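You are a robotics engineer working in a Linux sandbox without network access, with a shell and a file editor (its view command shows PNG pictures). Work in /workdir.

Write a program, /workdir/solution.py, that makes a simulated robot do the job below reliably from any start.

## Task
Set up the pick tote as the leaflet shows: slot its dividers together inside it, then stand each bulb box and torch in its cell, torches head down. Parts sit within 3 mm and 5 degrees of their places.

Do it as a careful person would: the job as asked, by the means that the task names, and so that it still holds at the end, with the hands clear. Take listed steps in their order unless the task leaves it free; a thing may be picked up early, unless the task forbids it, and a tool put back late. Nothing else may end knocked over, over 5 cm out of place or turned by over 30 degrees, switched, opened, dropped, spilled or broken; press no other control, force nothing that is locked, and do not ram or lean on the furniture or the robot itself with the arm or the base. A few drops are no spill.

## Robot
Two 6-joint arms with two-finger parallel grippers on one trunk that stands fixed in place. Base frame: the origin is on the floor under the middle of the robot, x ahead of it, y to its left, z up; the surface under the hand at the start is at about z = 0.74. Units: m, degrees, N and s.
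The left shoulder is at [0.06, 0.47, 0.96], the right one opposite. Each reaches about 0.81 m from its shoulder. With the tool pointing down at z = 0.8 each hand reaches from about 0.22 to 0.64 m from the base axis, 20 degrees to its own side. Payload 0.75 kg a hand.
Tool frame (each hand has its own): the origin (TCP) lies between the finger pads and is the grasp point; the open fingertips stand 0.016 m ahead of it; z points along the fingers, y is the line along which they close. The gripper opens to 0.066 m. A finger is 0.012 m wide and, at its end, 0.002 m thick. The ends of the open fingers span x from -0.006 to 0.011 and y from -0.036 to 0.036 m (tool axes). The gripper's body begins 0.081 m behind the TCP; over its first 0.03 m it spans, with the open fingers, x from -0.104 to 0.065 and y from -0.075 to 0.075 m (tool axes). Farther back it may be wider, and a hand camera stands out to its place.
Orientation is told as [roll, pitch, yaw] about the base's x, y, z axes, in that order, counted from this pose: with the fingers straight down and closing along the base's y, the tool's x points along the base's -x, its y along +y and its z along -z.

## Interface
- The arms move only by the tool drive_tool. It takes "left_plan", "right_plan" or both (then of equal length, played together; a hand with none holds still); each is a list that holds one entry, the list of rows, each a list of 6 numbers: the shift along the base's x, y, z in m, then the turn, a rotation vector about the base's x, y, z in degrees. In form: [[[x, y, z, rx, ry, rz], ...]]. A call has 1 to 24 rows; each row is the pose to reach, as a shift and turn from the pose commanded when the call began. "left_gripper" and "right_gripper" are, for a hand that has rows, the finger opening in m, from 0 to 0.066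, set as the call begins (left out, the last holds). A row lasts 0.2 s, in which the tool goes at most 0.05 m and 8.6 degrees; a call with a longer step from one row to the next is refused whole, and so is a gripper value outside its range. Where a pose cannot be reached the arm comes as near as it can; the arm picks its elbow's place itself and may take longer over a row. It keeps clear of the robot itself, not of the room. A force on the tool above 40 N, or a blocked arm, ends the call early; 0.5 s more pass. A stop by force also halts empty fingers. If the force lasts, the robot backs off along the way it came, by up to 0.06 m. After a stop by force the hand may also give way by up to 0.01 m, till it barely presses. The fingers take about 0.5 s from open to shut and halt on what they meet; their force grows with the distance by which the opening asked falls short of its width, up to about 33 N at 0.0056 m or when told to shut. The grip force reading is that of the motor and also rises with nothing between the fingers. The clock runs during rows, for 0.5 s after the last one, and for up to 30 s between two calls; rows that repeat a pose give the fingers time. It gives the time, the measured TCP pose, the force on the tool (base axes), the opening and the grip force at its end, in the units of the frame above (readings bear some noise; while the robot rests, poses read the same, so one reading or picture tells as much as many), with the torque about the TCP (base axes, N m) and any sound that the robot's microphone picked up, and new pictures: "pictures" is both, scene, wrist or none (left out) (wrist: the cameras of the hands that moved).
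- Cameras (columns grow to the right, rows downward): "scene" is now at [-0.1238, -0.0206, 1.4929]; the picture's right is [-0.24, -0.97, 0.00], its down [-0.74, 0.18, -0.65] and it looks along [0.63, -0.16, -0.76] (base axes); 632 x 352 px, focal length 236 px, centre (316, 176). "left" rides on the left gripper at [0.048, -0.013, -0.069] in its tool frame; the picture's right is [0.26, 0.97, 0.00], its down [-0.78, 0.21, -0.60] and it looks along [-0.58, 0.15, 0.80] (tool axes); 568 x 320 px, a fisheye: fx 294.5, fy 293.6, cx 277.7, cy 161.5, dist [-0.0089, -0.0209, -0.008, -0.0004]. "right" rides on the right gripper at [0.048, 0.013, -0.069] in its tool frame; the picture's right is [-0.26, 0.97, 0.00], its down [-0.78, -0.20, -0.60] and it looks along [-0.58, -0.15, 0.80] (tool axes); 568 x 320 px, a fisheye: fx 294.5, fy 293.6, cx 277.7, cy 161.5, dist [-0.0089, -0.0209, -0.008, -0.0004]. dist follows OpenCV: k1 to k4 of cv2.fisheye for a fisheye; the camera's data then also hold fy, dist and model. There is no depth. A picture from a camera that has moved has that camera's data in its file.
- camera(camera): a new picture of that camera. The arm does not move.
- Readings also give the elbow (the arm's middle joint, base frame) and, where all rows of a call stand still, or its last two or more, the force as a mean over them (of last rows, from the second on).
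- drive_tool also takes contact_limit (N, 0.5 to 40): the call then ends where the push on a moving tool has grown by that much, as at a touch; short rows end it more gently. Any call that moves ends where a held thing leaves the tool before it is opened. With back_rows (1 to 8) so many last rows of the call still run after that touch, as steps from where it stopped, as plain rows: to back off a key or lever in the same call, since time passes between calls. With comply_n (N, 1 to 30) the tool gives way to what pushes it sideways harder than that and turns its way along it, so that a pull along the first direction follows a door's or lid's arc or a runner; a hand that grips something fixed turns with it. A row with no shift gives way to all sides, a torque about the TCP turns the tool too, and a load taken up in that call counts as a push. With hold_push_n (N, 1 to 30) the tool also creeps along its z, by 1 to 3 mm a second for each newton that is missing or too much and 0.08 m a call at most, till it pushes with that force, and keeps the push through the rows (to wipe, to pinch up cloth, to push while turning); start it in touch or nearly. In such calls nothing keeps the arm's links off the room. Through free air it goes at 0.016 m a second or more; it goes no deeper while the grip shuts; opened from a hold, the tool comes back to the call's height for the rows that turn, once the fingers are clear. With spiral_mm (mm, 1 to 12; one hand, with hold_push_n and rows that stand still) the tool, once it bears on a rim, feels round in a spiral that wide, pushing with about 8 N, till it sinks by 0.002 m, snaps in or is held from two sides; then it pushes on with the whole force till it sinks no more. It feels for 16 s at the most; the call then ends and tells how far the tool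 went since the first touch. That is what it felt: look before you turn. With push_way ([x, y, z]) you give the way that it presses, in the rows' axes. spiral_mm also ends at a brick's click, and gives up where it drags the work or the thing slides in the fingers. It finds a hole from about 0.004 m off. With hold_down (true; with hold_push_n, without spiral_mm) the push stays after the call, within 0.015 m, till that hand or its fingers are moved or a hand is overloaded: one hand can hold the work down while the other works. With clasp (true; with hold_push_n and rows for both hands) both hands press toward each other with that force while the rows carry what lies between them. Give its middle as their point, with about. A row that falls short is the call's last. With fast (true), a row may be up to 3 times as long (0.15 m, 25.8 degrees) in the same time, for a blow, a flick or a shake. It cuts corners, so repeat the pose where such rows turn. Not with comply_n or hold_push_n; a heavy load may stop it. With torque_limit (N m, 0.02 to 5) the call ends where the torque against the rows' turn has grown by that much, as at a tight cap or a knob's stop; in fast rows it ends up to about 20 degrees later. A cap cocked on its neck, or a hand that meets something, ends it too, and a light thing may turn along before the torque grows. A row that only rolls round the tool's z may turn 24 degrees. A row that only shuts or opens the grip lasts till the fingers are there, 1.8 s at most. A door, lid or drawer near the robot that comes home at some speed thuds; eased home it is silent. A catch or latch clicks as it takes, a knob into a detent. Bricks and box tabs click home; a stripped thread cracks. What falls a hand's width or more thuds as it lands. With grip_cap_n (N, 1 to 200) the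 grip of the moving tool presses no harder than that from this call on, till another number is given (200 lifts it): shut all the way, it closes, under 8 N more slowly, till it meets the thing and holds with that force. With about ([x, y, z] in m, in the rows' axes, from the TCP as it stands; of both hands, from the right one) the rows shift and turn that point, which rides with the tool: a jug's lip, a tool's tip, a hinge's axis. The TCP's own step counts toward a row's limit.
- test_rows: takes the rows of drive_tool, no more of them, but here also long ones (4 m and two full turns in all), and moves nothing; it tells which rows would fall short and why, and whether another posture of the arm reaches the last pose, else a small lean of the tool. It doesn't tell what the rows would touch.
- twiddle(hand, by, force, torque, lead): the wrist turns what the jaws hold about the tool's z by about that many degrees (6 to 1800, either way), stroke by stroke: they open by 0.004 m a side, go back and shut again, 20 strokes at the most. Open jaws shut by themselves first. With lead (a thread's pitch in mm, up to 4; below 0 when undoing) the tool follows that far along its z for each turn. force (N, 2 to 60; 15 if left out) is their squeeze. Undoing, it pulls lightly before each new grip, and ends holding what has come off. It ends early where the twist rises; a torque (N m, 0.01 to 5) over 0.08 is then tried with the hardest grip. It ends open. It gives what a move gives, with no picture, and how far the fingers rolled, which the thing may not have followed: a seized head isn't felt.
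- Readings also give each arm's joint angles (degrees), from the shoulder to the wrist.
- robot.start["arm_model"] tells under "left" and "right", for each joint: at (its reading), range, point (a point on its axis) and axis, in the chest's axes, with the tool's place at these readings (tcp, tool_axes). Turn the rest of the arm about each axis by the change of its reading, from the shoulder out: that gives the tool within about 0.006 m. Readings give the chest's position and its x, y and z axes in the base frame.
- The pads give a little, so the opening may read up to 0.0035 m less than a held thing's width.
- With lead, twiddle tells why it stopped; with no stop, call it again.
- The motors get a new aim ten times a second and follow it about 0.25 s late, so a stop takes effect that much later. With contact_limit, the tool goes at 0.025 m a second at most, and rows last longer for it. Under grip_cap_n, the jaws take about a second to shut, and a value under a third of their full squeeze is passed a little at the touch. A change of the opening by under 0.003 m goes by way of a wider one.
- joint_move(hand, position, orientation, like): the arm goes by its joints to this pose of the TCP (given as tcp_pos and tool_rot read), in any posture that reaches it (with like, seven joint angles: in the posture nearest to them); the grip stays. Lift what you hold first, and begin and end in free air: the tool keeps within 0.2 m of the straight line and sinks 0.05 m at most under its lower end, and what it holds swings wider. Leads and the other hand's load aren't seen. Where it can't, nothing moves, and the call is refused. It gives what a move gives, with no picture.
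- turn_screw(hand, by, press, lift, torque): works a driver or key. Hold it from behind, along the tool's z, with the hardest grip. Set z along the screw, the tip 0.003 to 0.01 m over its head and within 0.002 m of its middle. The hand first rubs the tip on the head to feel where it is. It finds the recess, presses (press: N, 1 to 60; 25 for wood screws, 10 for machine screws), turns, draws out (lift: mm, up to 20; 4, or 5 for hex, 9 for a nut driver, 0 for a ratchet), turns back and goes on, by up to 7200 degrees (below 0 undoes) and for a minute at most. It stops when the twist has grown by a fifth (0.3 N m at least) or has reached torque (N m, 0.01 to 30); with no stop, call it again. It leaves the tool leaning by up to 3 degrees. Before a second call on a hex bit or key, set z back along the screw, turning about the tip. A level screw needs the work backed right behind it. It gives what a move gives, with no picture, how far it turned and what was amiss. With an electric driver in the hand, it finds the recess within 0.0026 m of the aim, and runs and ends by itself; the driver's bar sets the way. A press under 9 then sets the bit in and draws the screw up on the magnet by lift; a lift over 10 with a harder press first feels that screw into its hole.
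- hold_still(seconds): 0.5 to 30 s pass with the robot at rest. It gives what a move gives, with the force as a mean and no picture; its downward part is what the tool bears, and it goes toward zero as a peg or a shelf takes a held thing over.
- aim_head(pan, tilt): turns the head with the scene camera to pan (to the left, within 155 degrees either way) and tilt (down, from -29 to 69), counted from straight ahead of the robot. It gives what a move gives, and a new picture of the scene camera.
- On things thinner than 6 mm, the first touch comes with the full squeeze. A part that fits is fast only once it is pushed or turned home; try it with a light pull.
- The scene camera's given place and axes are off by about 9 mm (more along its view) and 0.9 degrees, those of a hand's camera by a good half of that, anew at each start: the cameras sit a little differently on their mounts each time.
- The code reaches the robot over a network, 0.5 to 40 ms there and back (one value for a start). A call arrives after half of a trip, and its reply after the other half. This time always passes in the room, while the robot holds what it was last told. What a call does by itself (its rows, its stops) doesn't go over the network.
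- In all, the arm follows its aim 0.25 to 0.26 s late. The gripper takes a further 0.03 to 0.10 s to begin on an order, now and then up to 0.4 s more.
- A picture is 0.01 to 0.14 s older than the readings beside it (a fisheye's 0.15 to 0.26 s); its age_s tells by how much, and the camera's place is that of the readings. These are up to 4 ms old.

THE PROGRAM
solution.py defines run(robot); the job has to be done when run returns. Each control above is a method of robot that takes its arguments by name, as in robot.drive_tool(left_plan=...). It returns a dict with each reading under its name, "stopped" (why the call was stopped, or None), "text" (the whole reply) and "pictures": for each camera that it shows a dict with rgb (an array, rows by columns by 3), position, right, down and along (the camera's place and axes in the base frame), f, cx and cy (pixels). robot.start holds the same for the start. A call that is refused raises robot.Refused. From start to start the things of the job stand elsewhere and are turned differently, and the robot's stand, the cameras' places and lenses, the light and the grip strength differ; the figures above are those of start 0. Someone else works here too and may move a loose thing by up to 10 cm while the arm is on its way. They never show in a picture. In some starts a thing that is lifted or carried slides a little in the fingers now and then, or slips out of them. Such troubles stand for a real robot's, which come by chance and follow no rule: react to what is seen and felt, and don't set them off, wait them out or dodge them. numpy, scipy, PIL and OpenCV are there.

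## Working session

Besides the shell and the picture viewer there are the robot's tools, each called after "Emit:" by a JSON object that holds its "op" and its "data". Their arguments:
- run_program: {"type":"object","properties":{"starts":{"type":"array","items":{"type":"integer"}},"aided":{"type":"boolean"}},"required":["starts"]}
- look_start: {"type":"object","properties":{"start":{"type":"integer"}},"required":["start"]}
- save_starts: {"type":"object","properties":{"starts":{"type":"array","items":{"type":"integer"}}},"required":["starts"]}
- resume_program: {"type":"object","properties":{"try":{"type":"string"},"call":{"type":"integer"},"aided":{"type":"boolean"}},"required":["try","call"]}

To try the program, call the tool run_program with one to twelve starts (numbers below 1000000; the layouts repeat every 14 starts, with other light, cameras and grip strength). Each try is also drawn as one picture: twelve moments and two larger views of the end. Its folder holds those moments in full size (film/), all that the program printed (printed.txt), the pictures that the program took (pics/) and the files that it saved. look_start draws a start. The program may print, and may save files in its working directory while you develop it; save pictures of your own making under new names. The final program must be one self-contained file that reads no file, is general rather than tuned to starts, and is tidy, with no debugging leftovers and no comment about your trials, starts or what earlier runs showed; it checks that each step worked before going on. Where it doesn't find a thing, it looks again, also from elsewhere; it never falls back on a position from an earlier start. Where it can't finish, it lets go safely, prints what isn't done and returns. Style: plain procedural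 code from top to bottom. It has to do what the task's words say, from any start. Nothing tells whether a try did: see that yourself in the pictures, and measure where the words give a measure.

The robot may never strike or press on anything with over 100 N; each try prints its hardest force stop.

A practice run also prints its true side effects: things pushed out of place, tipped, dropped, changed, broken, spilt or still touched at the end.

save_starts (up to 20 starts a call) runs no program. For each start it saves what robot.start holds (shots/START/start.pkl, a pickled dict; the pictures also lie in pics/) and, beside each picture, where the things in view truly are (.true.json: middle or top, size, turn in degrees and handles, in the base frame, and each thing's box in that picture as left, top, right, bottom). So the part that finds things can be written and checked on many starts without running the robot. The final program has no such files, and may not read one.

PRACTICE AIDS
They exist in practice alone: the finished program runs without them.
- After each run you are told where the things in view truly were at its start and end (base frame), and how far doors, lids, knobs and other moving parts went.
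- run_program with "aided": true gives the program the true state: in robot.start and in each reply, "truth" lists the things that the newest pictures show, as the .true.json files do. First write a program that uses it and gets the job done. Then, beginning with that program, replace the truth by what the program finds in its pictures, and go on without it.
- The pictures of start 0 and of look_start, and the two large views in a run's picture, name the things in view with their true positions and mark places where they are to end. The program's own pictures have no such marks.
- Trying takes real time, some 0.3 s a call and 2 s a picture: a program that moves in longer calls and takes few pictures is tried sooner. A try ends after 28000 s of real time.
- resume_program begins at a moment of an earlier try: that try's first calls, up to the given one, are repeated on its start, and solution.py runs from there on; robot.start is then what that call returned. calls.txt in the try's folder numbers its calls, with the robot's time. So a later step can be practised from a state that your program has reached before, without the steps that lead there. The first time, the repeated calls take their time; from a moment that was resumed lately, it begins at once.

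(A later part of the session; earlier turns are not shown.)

```bash
cd /workdir; cat m/e_room.py m/f_motion.py
```

```text
# ---------------------------------------------------------------- room for the arms

CELL, GRID = 0.0015, (700, 1300)
GRID_CORNER = np.array([0.0, -0.975])
PAD = np.array([0.0035, 0.0, 0.009])
HAND_BLOCKS = [(-0.03, 0.03, -0.076, 0.076, -0.1, -0.075), (-0.106, -0.055, -0.024, 0.024, -0.135, -0.085),
               (0.037, 0.066, -0.028, 0.028, -0.09, -0.06), (-0.033, 0.033, -0.03, 0.03, -0.225, -0.1)]


def height_map(things):
    """The top of everything on the table, on a grid."""
    heights = np.full(GRID, TABLE_Z, np.float32)
    for thing in things:
        if thing["kind"] == "table":
            continue
        for corners, planes in zip(thing["shape"]["parts"], thing["shape"]["planes"].swapaxes(0, 1)):
            corners, planes = carried(thing["pose"], corners), planes @ inverse(thing["pose"])
            cells = np.clip(((corners[:, :2] - GRID_CORNER) / CELL).round().astype(np.int32), 0, np.array(GRID) - 1)
            low, high = cells.min(0), cells.max(0) + 1
            inside = np.zeros(high - low, np.uint8)
            cv2.fillConvexPoly(inside, cv2.convexHull((cells - low)[:, ::-1].copy()), 1)
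            x, y = np.mgrid[low[0]:high[0], low[1]:high[1]] * CELL + GRID_CORNER[:, None, None]
            top = np.full(x.shape, corners[:, 2].max())
            for a, b, c, d in planes[planes[:, 2] > 0.2]:
                top = np.minimum(top, -(a * x + b * y + d) / c)
            window = heights[low[0]:high[0], low[1]:high[1]]
            window[:] = np.maximum(window, top * inside)
    return {0: heights}


def depth_under(room, points, margin):
    """How far points lie under the tops of things that have been grown by a margin in mm."""
    if margin not in room:
        size = 2 * round(margin / 1000 / CELL) + 1
        kernel = cv2.getStructuringElement(cv2.MORPH_ELLIPSE if size < 12 else cv2.MORPH_RECT, (size, size))
        room[margin] = cv2.dilate(room[0], kernel) + margin / 1000
    cells = ((points[..., :2] - GRID_CORNER.astype(np.float32)) / np.float32(CELL) + 0.5).astype(np.int32)
    return room[margin][np.clip(cells[..., 0], 0, GRID[0] - 1), np.clip(cells[..., 1], 0, GRID[1] - 1)] - points[..., 2]


def finger_points(opening):
    levels = np.r_[np.linspace(0.0158, -0.03, 11), -0.04, -0.05, -0.064]
    x0, x1, t0, t1 = (np.interp(-levels, -FINGER[:, 0], FINGER[:, k]) for k in range(1, 5))
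    return np.vstack([np.c_[x, side * (opening / 2 + t), levels] for side in (-1, 1) for x in (x0, x1) for t in (t0, t1)])


def hand_points():
    points = []
    for extent in HAND_BLOCKS:
        axes = [np.linspace(a, b, int((b - a) / 0.024) + 2) for a, b in zip(extent[::2], extent[1::2])]
        points += [p for p in itertools.product(*axes) if any(c in (axis[0], axis[-1]) for c, axis in zip(p, axes))]
    return np.array(points)


HAND_POINTS = hand_points()
HAND_TIPS = np.array([(0, 0, 0.016), (0, 0.076, -0.09), (0, -0.076, -0.09), (-0.106, 0, -0.11), (0.066, 0, -0.07)])


def touches(room, poses, points, margin):
    return (depth_under(room, carried(poses.astype(np.float32), points.astype(np.float32)), margin) > 0).any(-1)


def arm_touches(room, arm, joints):
    """Whether the forearm comes near a thing, or the hand near the arm's own base."""
    elbow, wrist, tool = arm_poses(arm["hand"], joints, arm["calibration"])
    line = np.linspace(elbow[..., :3, 3], wrist[..., :3, 3], 6, axis=-2)
    from_base = length(carried(tool, HAND_TIPS)[..., :2] - [0.06, 0.47 * SIDE[arm["hand"]]])
    return (depth_under(room, line, 48) > 0).any(-1) | (from_base < 0.125).any(-1)


def path_is_free(room, arm, path):
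    """Whether the arm, and what it holds, passes well clear of everything."""
    tools = arm_poses(arm["hand"], path, arm["calibration"])[2]
    points = np.vstack([HAND_POINTS, finger_points(arm["opening"])[::3]])
    if arm["load"] is not None:
        points = np.vstack([points, carried(arm["in_hand"], arm["load"]["shape"]["points"][::2])])
    return not (touches(room, tools, points, arm["margin"]).any() or arm_touches(room, arm, path).any())


# ---------------------------------------------------------------- moving the arms

WIDE_OPEN = 0.066
FRICTION = np.array([0.33, 0.75, 0.4, 0.15, 0.15, 0.3])


def make_arm(robot, hand):
    """aim is what the motors were told; the joints come to rest at aim + sag + trim - friction * way."""
    arm = dict(robot=robot, hand=hand, calibration=NOMINAL, doubt=np.diag(DOUBT ** 2), sights=[], mounts=[],
               fix=np.eye(4), aim=None, aim_known=False, margin=40, load=None, in_hand=None,
               servo=np.c_[np.zeros(6), FRICTION], servo_doubt=np.tile(np.diag([0.15, 0.12]) ** 2, (6, 1, 1)))
    take_reply(arm, robot.start)
    return arm


def take_reply(arm, reply):
    arm["reply"] = reply
    arm["joints"] = joints_for(arm["hand"], read_tool(arm["hand"], reply))
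    arm["opening"] = reply[arm["hand"] + "_grip_width"]
    if arm["load"] is not None:
        arm["load"]["pose"] = tool_pose(arm) @ arm["in_hand"]


def tool_pose(arm):
    return arm["fix"] @ arm_poses(arm["hand"], arm["joints"], arm["calibration"])[2]


def joints_to(arm, tool):
    return joints_for(arm["hand"], inverse(arm["fix"]) @ tool, arm["calibration"])


def sag(joints):
    """Degrees by which the soft joints give way under the arm's weight."""
    _, upper, elbow, roll, pitch, _ = np.radians(np.moveaxis(joints, -1, 0))
    sin, cos = np.sin(upper + elbow), np.cos(upper + elbow)
    at_elbow = 3.3 * sin + 0.59 * (sin * np.cos(pitch) + cos * np.sin(pitch) * np.cos(roll))
    return np.stack([0 * sin, 0.16 * (at_elbow + 5.79 * np.sin(upper + 0.196)), 0.2 * at_elbow,
                     -0.62 * sin * np.sin(pitch) * np.sin(roll),
                     0.59 * (cos * np.sin(pitch) + sin * np.cos(pitch) * np.cos(roll)), 0 * sin], -1)


def lag(arm, joints, way):
    """Reading less aim, once the joints have come to rest after moving this way."""
    return sag(joints) + arm["servo"][:, 0] - arm["servo"][:, 1] * way


def learn_lag(arm, way):
    for j in np.nonzero(np.abs(way) > 0.99)[0]:
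        terms, doubt = np.array([1, -way[j]]), arm["servo_doubt"][j] + np.diag([0.05, 0.02]) ** 2
        surprise = (arm["joints"] - arm["aim"] - lag(arm, arm["joints"], way))[j]
        gain = doubt @ terms / (terms @ doubt @ terms + 0.17 ** 2)
        arm["servo"][j] += gain * np.clip(surprise, -0.6, 0.6)
        arm["servo_doubt"][j] = doubt - np.outer(gain, terms @ doubt)


def step_sizes(hand, path):
    """Each step of a path of joints, as a share of the longest that a row may be."""
    tools = arm_poses(hand, path)[2]
    steps = offset(tools[1:], tools[:-1])
    return np.maximum(length(steps[:, :3]) / 0.05, np.degrees(length(steps[:, 3:])) / 8.6)


def refined(path, pieces):
    return np.vstack([np.linspace(a, b, n + 1)[1:] for a, b, n in zip(path, path[1:], pieces)])


def timed(hand, corners, speed):
    """Rows along a path of joints that set off and arrive gently; speed is a share of the top speed."""
    path = np.vstack([corners[:1], refined(corners, np.abs(np.diff(corners, axis=0)).max(1).astype(int) // 3 + 1)])
    covered = np.r_[0, np.cumsum(step_sizes(hand, path) + 1e-6)] / speed
    full = int(np.ceil(max(covered[-1] - 1.4, 0)))
    shares = np.cumsum([0.5] + [1] * full + [0.55, 0.25, 0.1] if covered[-1] > 0.7 else [0.75, 0.25])
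    return np.stack([np.interp(shares / shares[-1] * covered[-1], covered, column) for column in path.T], 1)


def send(arm, aims, **options):
    """Plays motor aims as rows. Returns why the robot stopped early, or None."""
    hand = arm["hand"]
    for _ in range(3):
        aims = np.vstack([arm["aim"], aims])
        aims = refined(aims, (step_sizes(hand, aims) / 0.93).astype(int) + 1)
    calls = np.array_split(aims, (len(aims) + 23) // 24)
    for rows in calls:
        steps = offset(arm_poses(hand, rows)[2], arm_poses(hand, arm["aim"])[2])
        steps[:, 3:] = np.degrees(steps[:, 3:])
        extra = options if rows is calls[-1] else {key: options[key] for key in options if key != "pictures"}
        take_reply(arm, arm["robot"].drive_tool(**{hand + "_plan": [steps.tolist()]}, **extra))
        arm["aim"] = rows[-1]
        stopped = arm["reply"]["stopped"] or ("fell short" if np.abs(arm["joints"] - arm["aim"])[:5].max() > 7 else None)
        if stopped:
            print("   STOP", hand, stopped, arm["aim"], arm["joints"], arm["reply"]["text"][-300:])  #DBG
            arm["aim"], arm["aim_known"] = arm["joints"] - lag(arm, arm["joints"], 0), False
            return stopped
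    return None


def follow(arm, corners, speed=0.6, free=True, **options):
    """Takes the joints through these corners, allowing for sag and friction. free says that nothing is touched."""
    path = timed(arm["hand"], np.vstack([arm["joints"], corners]), speed)
    trailing, aims = arm["joints"], []
    for joints in path:
        trailing = np.clip(trailing, joints - 0.1, joints + 0.1)
        way = (joints - trailing) / 0.1
        aims.append(joints - lag(arm, joints, way))
    stopped = send(arm, aims + aims[-1:] * 3 * ("pictures" in options), **options)
    if free and not stopped and arm["aim_known"]:
        learn_lag(arm, way)
    return stopped


def straight(arm, start, goal):
    """Joints along a straight line between two tool poses."""
    step = offset(goal, start)
    count = int(length(step[:3]) / 0.012 + length(step[3:]) / 0.08) + 1
    return np.clip(joints_to(arm, nudge(start, np.outer(np.arange(1, count + 1) / count, step))), LOWEST - 6, HIGHEST + 4)


def glide(arm, goal, speed=0.3, **options):
    return follow(arm, straight(arm, tool_pose(arm), goal), speed, **options)


def settle(arm, goal, points, tolerance, tries=5):
    """Corrects the arm till these points, given in the tool frame, are where the goal has them."""
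    for _ in range(tries):
        miss = length(carried(goal, points) - carried(tool_pose(arm), points)).max()
        print("      settle %.2f" % (miss * 1000), (joints_to(arm, goal) - arm["joints"]).round(2))  #DBG
        if miss < tolerance or glide(arm, goal, 0.15):
            break


def set_fingers(arm, opening, **options):
    return send(arm, [arm["aim"]] * 3, **{arm["hand"] + "_gripper": float(opening)}, **options)


def take_aim(arm, joints):
    """Goes by the joints to a pose in free air, which also makes the motors' aim known."""
    tool = arm_poses(arm["hand"], joints)[2]
    turn = Rotation.from_matrix((tool @ TOOL_DOWN)[:3, :3]).as_euler("xyz", degrees=True)
    signs = np.where([1, 0, 0, 1, 0, 1], -SIDE[arm["hand"]], 1)
    take_reply(arm, arm["robot"].joint_move(hand=arm["hand"], position=tool[:3, 3].tolist(), orientation=turn.tolist(),
                                            like=np.insert(joints * signs, 2, 0).tolist()))
    arm["aim"], arm["aim_known"] = joints, not arm["reply"]["stopped"]


def way_up(room, arm, joints):
    """Joints that take the tool straight up from here till the hand and its load are clear of everything."""
    tool, path = arm["fix"] @ arm_poses(arm["hand"], joints, arm["calibration"])[2], [joints]
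    for rise in np.arange(0.015, 0.3, 0.015):
        if path_is_free(room, arm, np.array(path[-1:])):
            return np.array(path + [np.clip(joints_to(arm, shift(z=rise + 0.01) @ tool), LOWEST, HIGHEST)])
        path.append(np.clip(joints_to(arm, shift(z=rise) @ tool), LOWEST, HIGHEST))


def way_across(room, arm, start, goal):
    """Corners of a free path between two clear postures, by way of a higher one where the direct path is blocked."""
    middle = (start + goal) / 2
    higher = [middle + [0, -back, bend, 0, 0, 0] for back in (6, 12, 20, 30, 45) for bend in (0, back / 2, back)]
    detours = [[]] + [[via] for via in higher]
    detours += [[np.r_[start[0], via[1:3], start[3:]], np.r_[goal[0], via[1:3], goal[3:]]] for via in higher]
    for detour in detours + [[np.r_[end[0], PARKED[1:3], end[3:]] for end in (start, goal)]]:
        corners = np.clip([start, *detour, goal], LOWEST - 6, HIGHEST + 4)
        if path_is_free(room, arm, refined(corners, [24] * len(corners))):
            break
    return corners


def travel(arm, things, goal, **options):
    """Up, across and down to the goal's joints."""
    room = height_map(without(things, arm["load"]))
    rising = way_up(room, arm, arm["joints"])
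    if not arm["aim_known"]:
        follow(arm, rising)
        take_aim(arm, arm["joints"] - lag(arm, arm["joints"], 0))
        rising = rising[-1:]
    sinking = way_up(room, arm, goal)[::-1]
    corners = np.vstack([rising, way_across(room, arm, rising[-1], sinking[0]), sinking])
    arm["fix"] = np.eye(4)
    return follow(arm, corners, 0.75 if arm["load"] is None else 0.6, **options)


PARKED = np.array([0, -28, 108, 0, 85, 0])


def park(arm, things):
    if np.abs(arm["joints"] - PARKED).max() > 8:
        travel(arm, things, PARKED)
```

```bash
cd /workdir; cat m/g_survey.py m/h_items.py
```

```text
# ---------------------------------------------------------------- finding the kit and calibrating the arms

KIT = ("table", "board", "tote", "long", "short")
HEAD_DOUBT = spread(9, 9, 12, 1, 1, 1)


def make_kit(pose):
    return ([make_thing("table", table_shape(), pose), make_thing("board", board_shape(), pose),
             make_thing("tote", tote_shape(), pose @ shift(TOTE_AHEAD))]
            + [make_thing(kind, long_shape() if kind == "long" else short_shape(), pose @ shift(x, y), "yellow" if kind == "long" else "white")
               for kind, x, y in STANDS])


def head_view(picture):
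    view = make_view(picture)
    view["clear"] = cv2.erode(view["clear"], np.ones((7, 7)), borderValue=0)
    return view


def board_colour(view, things):
    """The board's colour in this view, from the pixels that should show it."""
    pixels = np.stack(np.mgrid[0:view["clear"].shape[1]:6, 0:view["clear"].shape[0]:6], -1).reshape(-1, 2)
    pixels = pixels[view["clear"][pixels[:, 1], pixels[:, 0]] > 0]
    x, y = pixels[cast(things, view["pose"][:3, 3], rays_of(view, pixels))[1] == TINT["board"]].T
    return view["image"][y, x]


def search_flat(view, patches, z, xs, ys, yaws):
    """The place on the table where these patches agree best with the view, and the share of them that agrees."""
    maps, to_camera = agreement_maps(view, patches["point_tints"], 1.0), inverse(view["pose"])

    def score(places, maps=maps):
        poses = to_camera @ flat_poses(places, z)
        return colour_score(view, maps, patches, poses) / length(poses[:, :3, 3]) ** 2

    guesses = np.array(list(itertools.product(xs, ys, yaws)), float)
    place, value = anneal(score, guesses, np.diag([0.012, 0.012, 5]), 9)
    whole = score(place[None], {tint: np.ones_like(maps[tint]) for tint in maps})
    return flat_poses(place, z), value / max(whole[0], 1e-9)


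def find_kit(picture):
    """The kit as the head camera sees it, and that view set right against it; None if the kit isn't in the picture."""
    view = head_view(picture)
    things = make_kit(shift(0.45, 0, BOARD_Z))
    classify(view, neutral_colour(board_colour(view, things)))
    patches = scene_patches(things, view["pose"][:3, 3])
    patches["points"] = patches["points"] - things[0]["pose"][:3, 3]
    pose, share = search_flat(view, patches, BOARD_Z, np.arange(0.33, 0.6, 0.03), np.arange(-0.33, 0.34, 0.03), (-12, 0, 12))
    print("kit", pose[:3, 3].round(4), heading(pose), share)  #DBG
    if share < 0.35:
        return None
    things = make_kit(pose)
    fit_edges(view, [view], things, things, HEAD_DOUBT, (4, 3, 2, 2))
    classify(view, neutral_colour(board_colour(view, things)))
    return things, view


def find_surroundings(view, things):
    """The leaflet, the tape gun and the label feeder, which the arms have to keep clear of."""
    x, y = things[0]["pose"][:2, 3]
    found = []
    for kind, shape, xs, ys, yaws in (("leaflet", leaflet_shape(), (0.15, 0.4), (-0.35, 0.35), (-15, 0, 15)),
                                      ("gun", tape_gun_shape(), (0.0, 0.4), (-0.75, -0.42), range(-180, 180, 20)),
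                                      ("feeder", feeder_shape(), (0.0, 0.3), (0.45, 0.7), (0,))):
        pose, share = search_flat(view, shape, TABLE_Z, x + np.arange(*xs, 0.025), y + np.arange(*ys, 0.025), yaws)
        print(kind, pose[:3, 3].round(4), heading(pose), share)  #DBG
        if share > 0.12:
            found.append(make_thing(kind, shape, pose, "blue" if kind == "gun" else None))
            fit_edges(found[-1], [view], found[-1:], things + found, spread(8, 8, 0.1, 0.05, 0.05, 2), (3, 2))
    return found


def fit_fingers(arm, views):
    """Finds how the camera sits on the hand, from the outline that the open fingers have in all of its pictures."""
    view = dict(views[0], pose=camera_mount(arm["hand"], NOMINAL))
    brightest = np.max([v["image"].max(2) for v in views], 0)
    labels = cv2.connectedComponents((brightest > 0.68 * np.median(brightest[:60])).astype(np.uint8))[1]
    outline = cv2.GaussianBlur((labels == np.bincount(labels[:60].ravel())[1:].argmax() + 1) * np.float32(150), (0, 0), 1.5)
    view["clear"] = cv2.erode(view["clear"], np.ones((7, 7)), borderValue=0)
    tips = make_thing("fingers", make_shape(finger_parts(WIDE_OPEN, FINGER[:2]), 0.001), np.eye(4))
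    things = [make_thing("fingers", make_shape(finger_parts(WIDE_OPEN)), np.eye(4)),
              make_thing("backdrop", make_shape([block(-3, 3, -3, 3, 0.2, 0.3, "white")], 9), np.eye(4))]
    prior, doubt = view["pose"], np.diag(DOUBT[MOUNT] ** 2)
    for image, reaches in ((outline, (70, 50, 35, 20, 10, 5)), (brightest, (4, 2, 2))):
        view["image"] = np.dstack([image] * 3)
        agree, expected, weight = fit_edges(view, [view], [tips], things, doubt, reaches, prior)
    print("fingers", arm["hand"], agree, expected, (offset(view["pose"], prior) * [1e3, 1e3, 1e3, 57, 57, 57]).round(2))  #DBG
    if agree < 0.6 * expected:
        return False
    arm["mounts"] = [(view["pose"], weight @ inverse(np.eye(6) + spread(0.15, 0.15, 0.15, 0.05, 0.05, 0.05) @ weight))]
    calibrate(arm)
    return True


def raw_view(arm):
    return dict(make_view(arm["reply"]["pictures"][arm["hand"]]), joints=arm["joints"], opening=arm["opening"])


def place_view(arm, view):
    """Puts a hand camera's view where the arm's model has it, and returns the covariance of that pose."""
    poses, slopes = camera_slopes(arm["hand"], view["joints"][None], arm["calibration"])
    view["pose"] = poses[0]
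    return slopes[0] @ arm["doubt"] @ slopes[0].T + 1.5 * MODEL_NOISE


def landmarks(things):
    return of_kind(things, "board", "tote") + [t for t in of_kind(things, "long", "short") if t.get("steady", True)]


def anchor(arm, view, things):
    """Fits a hand camera's view to the kit and, if it fits well, adds it to the arm's calibration."""
    doubt = place_view(arm, view)
    prior = view["pose"]
    blur = 294 * np.sqrt(np.trace(doubt[3:, 3:]) + np.trace(doubt[:3, :3]) / 0.25 ** 2)
    starts = [prior]
    if blur > 4:
        search_camera(view, of_kind(things, *KIT), doubt)
        starts = [shift(y=y) @ view["pose"] for y in (0, -0.003, 0.003)]
    fits = []
    for start in starts:
        view["pose"] = start
        fits.append((*fit_edges(view, [view], landmarks(things), things, doubt, (5, 4, 3, 2, 2) if blur > 4 else (4, 3, 2), prior), view["pose"]))
        if fits[-1][0] > 0.85 * fits[-1][1]:
            break
    agree, expected, weight, view["pose"] = max(fits, key=lambda fit: fit[0] / (fit[1] + 1))
    good = agree > (150 if blur > 4 else 40) and agree > 0.62 * expected
    print("   anchor", arm["hand"], "blur %.1f" % blur, [f[:2] for f in fits], (offset(view["pose"], prior) * [1e3, 1e3, 1e3, 57, 57, 57]).round(2), good)  #DBG
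    if good:
        alone = nudge(view["pose"], np.linalg.solve(weight + 1e-3 * inverse(doubt), np.linalg.solve(doubt, offset(view["pose"], prior))))
        arm["sights"].append((view["joints"], alone, weight))
        calibrate(arm)
    else:
        view["pose"] = prior
    return good


def viewpoints(arm, things, target, distance):
    """Joints from which the hand camera sees the target past the fingers, and the direction in which it looks."""
    yaw, pitch, roll = np.array(list(itertools.product(range(0, 360, 20), (-35, -20, -5, 10), (-25, 0, 25)))).T
    tools = spin("z", yaw) @ spin("y", pitch) @ spin("x", roll) @ TOOL_DOWN
    mount = camera_mount(arm["hand"], arm["calibration"])
    sight = mount[:3, :3] @ unit(np.array([0, -0.27, 1]))
    tools[:, :3, 3] = target - tools[:, :3, :3] @ (mount[:3, 3] + distance * sight)
    joints = joints_for(arm["hand"], tools, arm["calibration"])
    room = height_map(without(things, arm["load"]))
    good = (joint_room(joints) > 3) & (tools[:, 2, 3] > 0.86 + arm["margin"] / 1000) & (tools[:, 0, 3] > 0.18)
    good &= ~touches(room, tools, np.vstack([HAND_POINTS, finger_points(WIDE_OPEN)]), arm["margin"]) & ~arm_touches(room, arm, joints)
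    return joints[good], tools[good, :3, :3] @ sight


def calibration_views(arm, things, spots):
    """Pictures of these spots on the board, from postures that differ as much as they can."""
    views = []
    for x, y, distance in spots:
        joints, _ = viewpoints(arm, things, carried(things[0]["pose"], np.array([[x, y, 0.02]]))[0], distance)
        joints = joints[np.abs(joints[:, 5]) < 130]
        if len(joints):
            before = np.array([view["joints"] for view in views] + [PARKED])
            novelty = length((joints[:, None] - before) * [1, 1, 1, 1, 1, 0.35]).min(1)
            travel(arm, things, joints[novelty.argmax()], pictures="wrist", **{arm["hand"] + "_gripper": WIDE_OPEN})
            views.append(raw_view(arm))
    return views


def calibrate_arm(arm, things):
    """Measures the arm against the kit. Returns the views that it took, or None if that failed."""
    side = SIDE[arm["hand"]]
    spots = [(0, 0.04 * side, 0.3), (0, 0, 0.26), (0.02, 0.08 * side, 0.25), (-0.02, -0.03 * side, 0.3),
             (0, 0.15 * side, 0.28), (0.05, 0.25 * side, 0.33), (-0.03, 0.27 * side, 0.3)]
    for _ in range(3):
        views = calibration_views(arm, things, spots + RANDOM.normal(0, 0.01, (len(spots), 3)))
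        arm.update(calibration=NOMINAL, sights=[], mounts=[])
        if len(views) > 3 and fit_views(arm, things, views):
            arm["margin"] = 14
            return views
    return None


def fit_views(arm, things, views):
    if not fit_fingers(arm, views):
        return False
    for view in views:
        place_view(arm, view)
        mask_fingers(view, camera_mount(arm["hand"], arm["calibration"]), WIDE_OPEN)
    arm["neutral"] = neutral_colour(np.vstack([board_colour(view, things) for view in views]))
    for view in views:
        classify(view, arm["neutral"])
    missed = [view for view in views if not anchor(arm, view, things)]
    missed = [view for view in missed if not anchor(arm, view, things)]
    for view in views:
        place_view(arm, view)
    return len(missed) <= 2 and len(views) - len(missed) > 3


# ---------------------------------------------------------------- finding the loose things

# The leaflet's cells from left to right: the back row, then the front row.
ROWS = [("box", PITCH / 2, ("blue", "blue", "orange", "purple")), ("torch", -PITCH / 2, ("red", "green", "green", "red"))]
SEARCH_GRID = np.mgrid[0.19:0.86:0.012, -0.76:0.76:0.012, 0.76:0.84:0.025]
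SEARCH_POINTS = SEARCH_GRID.reshape(3, -1).T


def middle(thing):
    return thing["pose"][:3, 3] + thing["pose"][:3, 2] * HEIGHT[thing["kind"]] / 2


def rested(thing, ground, poses):
    """The poses, raised or lowered till the thing touches the ground."""
    return shift(z=depth_under(ground, carried(poses, thing["shape"]["corners"]), 0).max(-1)) @ poses


def lying_poses(thing, ground, places):
    """Poses for rows of: x and y of the middle, height above the ground, heading, tilt and roll."""
    x, y, lift, turn, tilt, roll = places.T
    poses = shift(x, y) @ spin("z", turn) @ spin("y", tilt) @ spin("z", roll - turn) @ shift(z=-HEIGHT[thing["kind"]] / 2)
    return shift(z=np.maximum(lift, 0)) @ rested(thing, ground, poses)


def cropped(view, point, radius):
    """The part of a view round a point, or None if it doesn't show that."""
    local = (point - view["pose"][:3, 3]) @ view["pose"][:3, :3]
    pixel, half = to_pixels(view, local), radius * view["focal"][0] / length(local) * 1.2 + 3
    left, top = np.maximum(pixel - half, 0).astype(int)
    right, bottom = np.maximum(pixel + half, 0).astype(int)
    part = dict(view, centre=view["centre"] - [left, top], distance=length(local),
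                **{key: view[key][top:bottom, left:right] for key in ("looks", "clear")})
    return part if local[2] > 0.02 and part["clear"].sum() > 0.4 * half ** 2 else None


def hidden_share(view, thing, others, distance):
    """Where in a view other things would hide this one, or could be taken for it."""
    height, width = view["clear"].shape
    step = max(2, height * width // 12000)
    pixels = np.stack(np.meshgrid(np.arange(step / 2, width, step), np.arange(step / 2, height, step)), -1) - 0.5
    depth, _, _, who = cast(others, view["pose"][:3, 3], rays_of(view, pixels.reshape(-1, 2)))
    alike = np.array([other["colour"] == thing["colour"] for other in others] + [False])[who].reshape(pixels.shape[:2])
    alike = cv2.dilate(alike.astype(np.uint8), np.ones((3, 3))) > 0
    hidden = alike | (depth.reshape(alike.shape) < distance - 0.025)
    return cv2.resize(hidden.astype(np.float32), (width, height))


def likely_places(thing, views, others, count):
    """The few separate points at which the views agree best on the thing's colour."""
    votes, voters = np.zeros(len(SEARCH_POINTS)), np.full(len(SEARCH_POINTS), 1.0)
    for view in views:
        pixels, ways = project(view, SEARCH_POINTS), SEARCH_POINTS - view["pose"][:3, 3]
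        vote = sample(view["looks"] @ AGREEMENT[TINT[thing["colour"]]], pixels) * (ways @ view["pose"][:3, 2] > 0.03)
        some = np.nonzero(vote > 0)[0]
        depth, _, _, who = cast(others, view["pose"][:3, 3], unit(ways[some]))
        alike = np.array([other["colour"] == thing["colour"] for other in others] + [False])[who]
        vote[some[alike | (depth < length(ways[some]))]] = 0
        votes += np.where(vote > 0, vote, 0.15 * vote)
        voters += np.abs(vote)
    votes[inside(of_kind(others, "leaflet"), SEARCH_POINTS, -0.012)] = 0
    plan = cv2.GaussianBlur(np.maximum(votes / voters, 0).reshape(SEARCH_GRID.shape[1:]).sum(2), (0, 0), 0.8)
    places = []
    while len(places) < count and plan.max() > 0.06:
        peak = np.unravel_index(plan.argmax(), plan.shape)
        places.append(np.r_[SEARCH_GRID[:2, peak[0], peak[1], 0], 0.785])
        patches = cv2.connectedComponents((plan > 0.5 * plan.max()).astype(np.uint8))[1]
        sprawl = (patches == patches[peak]) & ((patches == patches[peak]).sum() > 90)
        plan[sprawl | (length(SEARCH_GRID[:2, :, :, 0].T - places[-1][:2]).T < 0.055)] = 0
    return places


def colour_judge(thing, views, others, point, radius):
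    """A function that tells, for poses of the thing near this point, how much of it agrees with the views, or how much could."""
    shape, parts = thing["shape"], []
    for view in sorted(filter(None, (cropped(view, point, radius) for view in views)), key=lambda part: part["distance"])[:8]:
        weight = (1 - hidden_share(view, thing, others, view["distance"])) * view["clear"] * min(0.3 / view["distance"], 1.5)
        maps = {tint: (image * weight).astype(np.float32) for tint, image in agreement_maps(view, shape["point_tints"]).items()}
        parts.append((view, inverse(view["pose"]), maps, {tint: np.abs(image) for tint, image in maps.items()}))
    return lambda poses, whole=False: np.zeros(len(poses)) + 1e3 * sum(
        colour_score(view, most if whole else maps, shape, to_camera @ poses) for view, to_camera, maps, most in parts)


def search_near(thing, views, others, ground, point):
    """The pose near a point in which the thing agrees best with the views, that agreement, and its share of the most possible."""
    judge = colour_judge(thing, views, others, point, 0.09)
    spots = point[:2] + np.mgrid[-1:2, -1:2].reshape(2, -1).T * 0.016
    families = [[(0, 0, roll) for roll in (0, 30, 60)], [(turn, tilt, turn) for turn in range(0, 360, 45) for tilt in (20, 50)]]
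    families += [[(turn + side, 92, turn + side) for turn in range(0, 120, 20)] for side in (0, 120, 240)]
    found = []
    for family in families:
        guesses = np.array([(x, y, 0, *angles) for x, y in spots for angles in family])
        found.append(anneal(lambda places: judge(lying_poses(thing, ground, places)) * (1 - 3 * np.abs(places[:, 2])),
                            guesses, np.diag([0.008, 0.008, 0.006, 14, 10, 14]), 7, 6, 6))
    place, value = max(found, key=lambda result: result[1])
    pose = lying_poses(thing, ground, place[None])[0]
    centre = pose @ shift(z=HEIGHT[thing["kind"]] / 2)
    step, value = anneal(lambda steps: judge(nudge(centre, steps) @ inverse(centre) @ pose), np.zeros((1, 6)),
                         np.sqrt(spread(2, 2, 2, 4, 4, 8)), 6, 6, 8)
    pose = nudge(centre, step) @ inverse(centre) @ pose
    return pose, value, value / (judge(pose[None], whole=True)[0] + 1e-6)


def sharpen(thing, views, things, doubt):
    """Fits a thing to its edges, as standing upright on the ground where it nearly does. Returns the share of edges that agree."""
    views = [view for view in views if cropped(view, middle(thing), 0.06)]
    if not views:
        return 0.0
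    agree, expected, _ = fit_edges(thing, views, [thing], things, doubt, (5, 3, 2))
    ground = height_map(of_kind(things, "board"))
    upright = shift(*middle(thing)) @ spin("z", heading(thing["pose"])) @ shift(z=-HEIGHT[thing["kind"]] / 2)
    standing = rested(thing, ground, upright)
    if lean(thing["pose"]) < 7 and abs(standing[2, 3] - upright[2, 3]) < 0.006:
        thing["pose"] = standing
        agree, expected, _ = fit_edges(thing, views, [thing], things, spread(4, 4, 0.3, 0.1, 0.1, 10), (3, 2))
    return agree / (expected + 5)


def obstacles(things, thing):
    return [other for other in without(things, thing) if other["kind"] not in ("table", "board")]


def search_item(thing, views, things):
    """Looks for a thing all over the table. Returns whether it was found."""
    others, ground = obstacles(things, thing), height_map(of_kind(things, "board"))
    best = 0
    for point in likely_places(thing, views, others, 6):
        pose, value, share = search_near(thing, views, others, ground, point)
        trial = dict(thing, pose=pose)
        fit = sharpen(trial, views, without(things, thing) + [trial], spread(3, 3, 3, 5, 5, 10)) if share > 0.3 else 0
        merit = share + fit - 3 * inside(others, carried(trial["pose"], thing["shape"]["points"]), 0.004).mean()
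        print("   search", thing["colour"], trial["pose"][:3, 3].round(3), "lean %.0f value %.2f share %.2f fit %.2f merit %.2f" % (lean(pose), value, share, fit, merit))  #DBG
        if merit > max(best, 0.95) and value > 0.15:
            thing["pose"], best = trial["pose"], merit
        if best > 1.35:
            break
    return best > 0


def make_items():
    return [make_thing(kind, (box_shape if kind == "box" else torch_shape)(colour), None, colour)
            for kind, _, colours in ROWS for colour in colours]


def find_items(items, views, things):
    """Adds to things the items that these views show."""
    for thing in of_kind(things, "leaflet", "gun", "feeder"):
        fit_edges(thing, views, [thing], things, spread(15, 10, 0.1, 0.05, 0.05, 3), (14, 8, 4, 2))
    found = []
    for item in items:
        if search_item(item, views, things):
            things.append(item)
            found.append(item)
    for item in found:
        item["fit"] = sharpen(item, views, things, spread(2, 2, 2, 3, 3, 6))
```

```bash
cd /workdir; cat m/i_plan.py; cat dbg.py dev.py x1.py build.py t10.py ed.py
```

```text
# ---------------------------------------------------------------- planning grips

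def grip_poses(alongs, heights, angles, short_by=0.0):
    """Tool poses in a thing's frame. The fingers close along its x and are tilted about that line."""
    y, z, angle = np.array(list(itertools.product(alongs, heights, angles)), float).T
    return shift(0, y, z) @ spin("x", angle) @ spin("z", 90) @ TOOL_DOWN @ shift(*(-PAD - short_by * UP))


FROM_ABOVE = range(-72, 73, 12)
SIDEWAYS = [side * angle for side in (-1, 1) for angle in (78, 90, 102, 114, 126, 138)]
GRIPS = dict(box=np.vstack([grip_poses([0], (0.083, 0.072, 0.06), FROM_ABOVE), grip_poses([0], (0.07, 0.047), SIDEWAYS),
                            grip_poses([0], (0.047, 0.022), SIDEWAYS, 0.008)]),
             torch=np.vstack([grip_poses([0], (0.092, 0.08, 0.066), FROM_ABOVE), grip_poses([0], (0.085, 0.07, 0.054), SIDEWAYS)]),
             long=grip_poses((-0.018, 0.018), [0.041], range(-48, 49, 8)),
             short=grip_poses((-0.03, -0.022, 0.022, 0.03), [0.041], range(-48, 49, 8)))
TURNS = dict(box=np.arange(0, 360, 90), torch=np.arange(0, 360, 15), long=np.array([0, 180]), short=np.array([0, 180]))
FINGER_PLAY = (0.02, 0.013, 0.007)
BACK_OFF = 0.06
REGRIP_COST = 1.2


def tool_costs(arm, room, thickness, tools):
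    """How awkward each tool pose is for gripping or letting go; infinite where it is out of reach or blocked."""
    stages = np.stack([tools, tools @ shift(z=-BACK_OFF), shift(z=BACK_OFF) @ tools])
    joints = joints_for(arm["hand"], stages, arm["calibration"])
    spare, swing = joint_room(joints).min(0), np.abs(joints - joints[0]).max((0, 2))
    costs = np.full(len(tools), np.inf)
    some = np.nonzero((spare > 0) & (swing < 50))[0]
    stages, joints, tools = stages[:, some], joints[:, some], tools[some]
    narrow, wide = finger_points(thickness + FINGER_PLAY[2]), finger_points(thickness + FINGER_PLAY[0])
    blocked = touches(room, tools, narrow, 1) | touches(room, tools, HAND_POINTS, 3) | arm_touches(room, arm, joints[0])
    for way in (0.02, 0.04, BACK_OFF):
        blocked |= touches(room, tools @ shift(z=-way), np.vstack([narrow[::2], HAND_TIPS]), 1)
    costs[some] = (np.where(blocked, np.inf, 0) + 0.4 * ((180 - lean(tools)) / 45) ** 2 + 2 * tools[:, 2, 1] ** 2
                   + ramp(spare[some], 16, 0) ** 2 + ramp(swing[some], 20, 50) + 0.4 * ramp(joints[0, :, 2], 65, 24) ** 2
                   + 1.0 * touches(room, tools, narrow, 3) + 0.3 * touches(room, tools, wide, 4)
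                   + 1.0 * touches(room, tools, HAND_POINTS, 7) + 0.3 * touches(room, tools, HAND_POINTS, 15))
    return costs


def grip_costs(arm, room, kind, poses, grips, slant=0.55, skew=0):
    """For each pose of a thing and each grip, the cost with the best of the thing's equal turns, and that turn."""
    turns = spin("z", TURNS[kind] + skew)
    turned = poses[:, None] @ turns
    upward = turned[..., 2, :3]
    node, turn, grip = np.nonzero((upward @ grips[:, :3, 2].T < -0.35) & (np.abs(upward @ grips[:, :3, 1].T) < slant))
    costs = np.full(turned.shape[:2] + (len(grips),), np.inf)
    if len(node):
        costs[node, turn, grip] = tool_costs(arm, room, THICKNESS[kind] + abs(skew) / 3000, turned[node, turn] @ grips[grip])
    return costs.min(1) + abs(skew) / 9, turns[costs.argmin(1)]


def resting_spots(thing, things, room):
    """Free, level places where a thing can be put down between two grips."""
    board = of_kind(things, "board")
    if thing["kind"] in ("long", "short"):
        stands = [board[0]["pose"] @ shift(x, y) for kind, x, y in STANDS if "long" == kind or thing["kind"] == kind]
        return np.reshape([pose for pose in stands if not inside(things, carried(pose, 0.035 * UP[None]), -0.01)[0]], (-1, 4, 4))
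    ground, centres = height_map(board), np.mgrid[0.27:0.66:0.02, -0.56:0.57:0.02].reshape(2, -1).T
    centres = centres[np.argsort(length((centres - board[0]["pose"][:2, 3] * [0.8, 0]) * [1, 0.6]))]
    postures = [(0, 0, roll) for roll in ((0, 22, 45, 68) if thing["kind"] == "box" else (0,))]
    postures += [(turn, 90 if thing["kind"] == "box" else 94, turn + 90) for turn in range(0, 360, 30)]
    spots = []
    for posture in postures:
        poses = lying_poses(thing, ground, np.array([(x, y, 0, *posture) for x, y in centres]))
        footprint = carried(poses, np.vstack([thing["shape"]["corners"] * [1.35, 1.35, 1.05], thing["shape"]["points"][::6]])) * [1, 1, 0]
        free = depth_under(room, footprint, 18).max(1) - 0.018 - depth_under(ground, footprint, 0).min(1) < 0.002
        for _ in range(22):
            if free.any():
                spots.append(poses[free.argmax()])
                free &= length(centres - centres[free.argmax()]) > 0.075
    return np.reshape(spots, (-1, 4, 4))


def stopovers(arms, things, thing):
    """Resting spots for this kind of thing, and the cost of each for each arm and grip."""
    room = height_map(things)
    spots = resting_spots(thing, things, room)
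    table = np.stack([grip_costs(arm, room, thing["kind"], spots, GRIPS[thing["kind"]], 0.1)[0] for arm in arms], 1)
    return spots, table + 0.3 * (lean(spots) > 45)[:, None, None]


def plan_moves(arms, things, thing, spots, table, aside=False):
    """A plan for each place that is open to the thing: the poses on the way with the cost left from each, and the first grip.

    With aside, the plans only lead to a resting spot.
    """
    kind, room = thing["kind"], height_map(without(things, thing))
    skews = (0, -11, 11, -22, 22) if kind == "box" and lean(thing["pose"]) > 45 else (0,)
    picks = [[grip_costs(arm, room, kind, thing["pose"][None], GRIPS[kind], skew=skew) for arm in arms] for skew in skews]
    pick_costs = np.array([[costs[0] for costs, _ in row] for row in picks]) + thing["grudge"]
    plans = []
    for goal in goal_poses(things, thing):
        direct = onward = 1.5 * np.array([grip_costs(arm, room, kind, goal[None], GRIPS[kind])[0][0] for arm in arms])
        for _ in range(3):
            values = np.minimum(REGRIP_COST + (table + onward).min((1, 2)), 30)
            detour = (table + values[:, None, None]).min(0, initial=np.inf)
            onward = np.minimum(direct, detour)
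        total = pick_costs + (detour if aside else onward)
        skew, hand, grip = np.unravel_index(total.argmin(), total.shape)
        plans.append(dict(thing=thing, cost=total.min(), arm=arms[hand], grip=picks[skew][hand][1][0, grip] @ GRIPS[kind][grip],
                          choice=(hand, grip), poses=np.vstack([goal[None], spots]), values=np.r_[np.inf if aside else 0, values]))
    return plans


def plan_put(arm, things, plan):
    """The pose on the way in which the held thing is best put down, and whether that is its place; None if there is none."""
    thing, poses = arm["load"], plan["poses"]
    costs, turns = grip_costs(arm, height_map(without(things, thing)), thing["kind"], poses, inverse(arm["in_hand"])[None])
    total = costs[:, 0] * np.where(plan["values"] == 0, 1.5, 1) + 0.3 * (lean(poses) > 45) + plan["values"]
    best = total.argmin()
    return (poses[best] @ turns[best, 0], best == 0) if np.isfinite(total[best]) else None


def goal_poses(things, thing):
    """The places in the tote where this thing belongs and that aren't taken by another."""
    floor = of_kind(things, "tote")[0]["pose"] @ shift(z=FLOOR_Z - BOARD_Z)
    places = dict(long=[floor], short=[floor @ shift(y=y) @ spin("z", 90) for y in (PITCH, 0, -PITCH)])
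    for kind, x, colours in ROWS:
        places[kind] = [floor @ shift(x, (1.5 - k) * PITCH) for k, colour in enumerate(colours) if colour == thing["colour"]]
    taken = [other["pose"][:3, 3] for other in of_kind(without(things, thing), thing["kind"]) if other["placed"]]
    return [goal for goal in places[thing["kind"]] if all(length(goal[:3, 3] - point) > 0.02 for point in taken)]


def next_move(arms, things, waiting):
    """Shares out the places among alike things at the least cost, and returns the plan for the most awkward thing.

    Where none can be gripped, the plan sets a neighbour aside. Returns None if that doesn't help either.
    """
    options, ways = [], stopovers(arms, things, waiting[0])
    for colour in sorted({thing["colour"] for thing in waiting}):
        plans = [plan_moves(arms, things, thing, *ways) for thing in waiting if thing["colour"] == colour]
        shares = itertools.permutations(range(len(plans[0])), len(plans))
        share = min(shares, key=lambda share: sum(min(row[k]["cost"], 50) for row, k in zip(plans, share)))
        options += [row[k] for row, k in zip(plans, share)]
    for plan in sorted(options, key=lambda plan: -plan["cost"]):
        if plan["cost"] > 3:
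            for other in of_kind(without(things, plan["thing"]), "box", "torch"):
                if not other["placed"] and length(middle(other) - middle(plan["thing"])) < 0.16:
                    freed = min(p["cost"] for p in plan_moves(arms, without(things, other), plan["thing"], *ways))
                    if freed < min(plan["cost"] - 1.8, 20):
                        clearing = plan_moves(arms, things, other, *stopovers(arms, things, other), aside=True)[0]
                        if clearing["cost"] < 20:
                            return clearing
        if plan["cost"] < 20:
            return plan
    return None
def draw(view,things,targets=None,s=2,gamma=0.7):
    im=cv2.resize((255*(np.clip(view['image'],0,255)/255)**gamma).astype(np.uint8)[...,::-1],None,fx=s,fy=s,interpolation=cv2.INTER_CUBIC)
    e=expected_edges(view,targets or things,things); off,w=find_edges(view,e,2)
    for u,o,ww in zip(e['pixels'],off,w): cv2.circle(im,tuple(((u+0.5)*s-0.5).round().astype(int).tolist()),1,(0,255,0) if ww>0 and abs(o)<0.9 else (0,0,255),-1)
    return im
import builtins,pickle,time,os
if os.path.exists('solution.py') and 'runs' in os.getcwd():
    _log=open('dbg.txt','w',buffering=1)
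    def print(*a,**k): builtins.print(*a,file=_log,**k)
np.set_printoptions(precision=2,suppress=True,linewidth=190)
U=np.array([1e3,1e3,1e3,57.3,57.3,57.3])
def slim(v): return {k:(v[k].astype(np.float16) if k=='image' else v[k]) for k in v if k not in('looks','depth')}
import build,pickle,json,time,sys,os
open('/workdir/_lib.py','w').write(build.source())
from _lib import *
import _lib as L
np.set_printoptions(precision=2,suppress=True,linewidth=190)
def grid(ims,cols,out='view/a.png'):
    h=max(i.shape[0] for i in ims);w=max(i.shape[1] for i in ims)
    ims=[cv2.copyMakeBorder(i,0,h-i.shape[0],0,w-i.shape[1],0) for i in ims]
    while len(ims)%cols: ims.append(np.zeros_like(ims[0]))
    cv2.imwrite(out,np.vstack([np.hstack(ims[i:i+cols]) for i in range(0,len(ims),cols)]))
CALS=pickle.load(open('/workdir/cal.pkl','rb'))
def oldcal(s,h):
    x=CALS[s,h]; return np.r_[x[:6],x[24:30],x[6:9]/1000,np.radians(x[9:12]),x[30:33]/1000,np.radians(x[33:35]),0,x[35:37]/1000]
def oldview(s,h,r):
    v=make_view(r['pictures'][h]); v['joints']=joints_for(h,read_tool(h,r)); v['pose']=camera_pose(h,v['joints'],oldcal(s,h)); v['hand']=h; v['w']=r[h+'_grip_width']
    mask_fingers(v,camera_mount(h,oldcal(s,h)),v['w']); return v
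def truth(s): return json.load(open(f'/workdir/shots/{s%14}/pics/000_scene.true.json'))['things']
NAMES={'candle bulb box':('box','blue'),'oven bulb box':('box','orange'),'fridge bulb box':('box','purple'),'red pocket torch':('torch','red'),'green pocket torch':('torch','green')}
def true_kit(s):
    b=[t for t in truth(s) if t['name']=='tote kit board'][0]['centre']; B=shift(b[0],b[1],BOARD_Z)
    return [make_thing('table',table_shape(),B),make_thing('board',board_shape(),B),make_thing('tote',tote_shape(),B@shift(TOTE_AHEAD))]+[make_thing(k,long_shape() if k=='long' else short_shape(),B@shift(x,y)) for k,x,y in STANDS]
def true_items(s):
    out=[]
    for t in truth(s):
        if t['name'] in NAMES:
            k,c=NAMES[t['name']]; P=shift(*t['centre'])@spin('z',t['yaw'])@shift(z=-HEIGHT[k]/2)
            out.append(dict(make_thing(k,(box_shape if k=='box' else torch_shape)(c),P,c),tilt=t['tilt'],centre=np.array(t['centre']),yaw=t['yaw']))
    return out
import glob,io,contextlib
def survey(s):
    log=pickle.load(open(sorted(glob.glob(f'/workdir/runs/01[12]_start{s}/log.pkl'))[-1],'rb'))
    K=make_kit(log['kit']); sv=log['sv']; sv['image']=sv['image'].astype(np.float32); classify(sv,neutral_colour(board_colour(sv,K))); V=[sv]
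    for h in HANDS:
        for v in log[h]['views']: v['image']=v['image'].astype(np.float32); classify(v,log[h]['neutral']); V.append(v)
    return log,K,V
def compare(s,K,items):
    M=true_kit(s)[1]['pose']@inverse(K[1]['pose']); out=[]
    for t in true_items(s):
        c=[(length(carried(M,middle(i)[None])[0]-t['centre']),i) for i in items if i['colour']==t['colour'] and i['pose'] is not None]
        if not c: out.append(t['colour']+' MISSING'); continue
        d,i=min(c,key=lambda a:a[0]); dy=((heading(M@i['pose'])-t['yaw']+45)%90-45) if t['kind']=='box' and t['tilt']<3 else 0
        out.append('%s %.0fmm t%d/%d y%d f%.1f'%(t['colour'][:3],d*1e3,t['tilt'],lean(i['pose']),dy,i.get('fit',0)))
    return out
def found_things(s):
    k=pickle.load(open(f'/workdir/view/k{s}.pkl','rb')); K=make_kit(k[1][2]); SH=dict(leaflet=leaflet_shape,gun=tape_gun_shape,feeder=feeder_shape)
    return K+[make_thing(kk,SH[kk]() if kk in SH else (box_shape if kk=='box' else torch_shape)(c),P,c) for kk,c,P in k[7:]]
def run(robot):
    arms={h:make_arm(robot,h) for h in HANDS}
    for arm in arms.values(): take_aim(arm,PARKED.astype(float))
    r=robot.aim_head(pan=0,tilt=48)
    log=dict(scene=r['pictures']['scene'])
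    things,view=find_kit(r['pictures']['scene'])
    log['sv']=slim(view)
    x,y=things[0]['pose'][:2,3]
    things+=find_surroundings(view,things)
    for h,arm in arms.items():
        views=calibrate_arm(arm,things)
        print(h,views is not None)
        log[h]=dict(views=[slim(v) for v in views or []],**{k:arm[k] for k in arm if k not in('robot','reply')})
        park(arm,things)
    log['kit']=things[0]['pose']
    pickle.dump(log,open('log.pkl','wb'))
import sys,glob,re
def source(final=False,upto='zz',extra=None):
    s=''.join(open(f).read() for f in sorted(glob.glob('/workdir/m/*.py')) if f.split('/')[-1][:len(upto)]<=upto)
    if final: s=''.join(l for l in s.splitlines(True) if not l.rstrip().endswith('#DBG'))
    else: s+='\n'+open('/workdir/dbg.py').read()
    if extra: s+='\n'+open(extra).read()
    return s
if __name__=='__main__':
    a=sys.argv[1:]
    open('/workdir/solution.py','w').write(source(final='final' in a,extra=next((x for x in a if x.endswith('.py')),None)))
from dev import *
for s in map(int,sys.argv[1:]):
    K=found_things(s); log=pickle.load(open(f'runs/011_start{s}/log.pkl','rb')); arms=[log[h] for h in HANDS]; t=time.time(); out=[]
    for kind in ('long','short','box','torch'):
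        for _ in range(12):
            w=[k for k in of_kind(K,kind) if not k['placed']]
            if not w: break
            p=next_move(arms,K,w)
            if p is None: out.append('!!%s stuck'%[x['colour'] for x in w]); break
            th=p['thing']; sk=abs((th['pose']@p['grip'])[2,1]); a=dict(p['arm'],load=th,in_hand=inverse(p['grip'])); P,fin=plan_put(a,K,p)
            (p['cost']>1.5 or not fin) and out.append('%s%s%s %.1f %d>%d%s'%('~' if sk>0.15 else '',th['colour'][:2],a['hand'][0].upper(),p['cost'],180-lean(th['pose']@p['grip']),180-lean(P@p['grip']),'' if fin else '(%s)'%('lie' if lean(P)>45 else 'st')))
            th['pose']=P; th['placed']=fin
    print(s,'%.0fs'%(time.time()-t),' | '.join(out),flush=True)
def sub(f,*pairs):
    f='/workdir/m/'+[n for n in __import__('os').listdir('/workdir/m') if n.startswith(f+'_')][0]; s=open(f).read()
    for a,b in zip(pairs[::2],pairs[1::2]):
        assert s.count(a)==1,(f,s.count(a),a)
        s=s.replace(a,b)
    open(f,'w').write(s)
```

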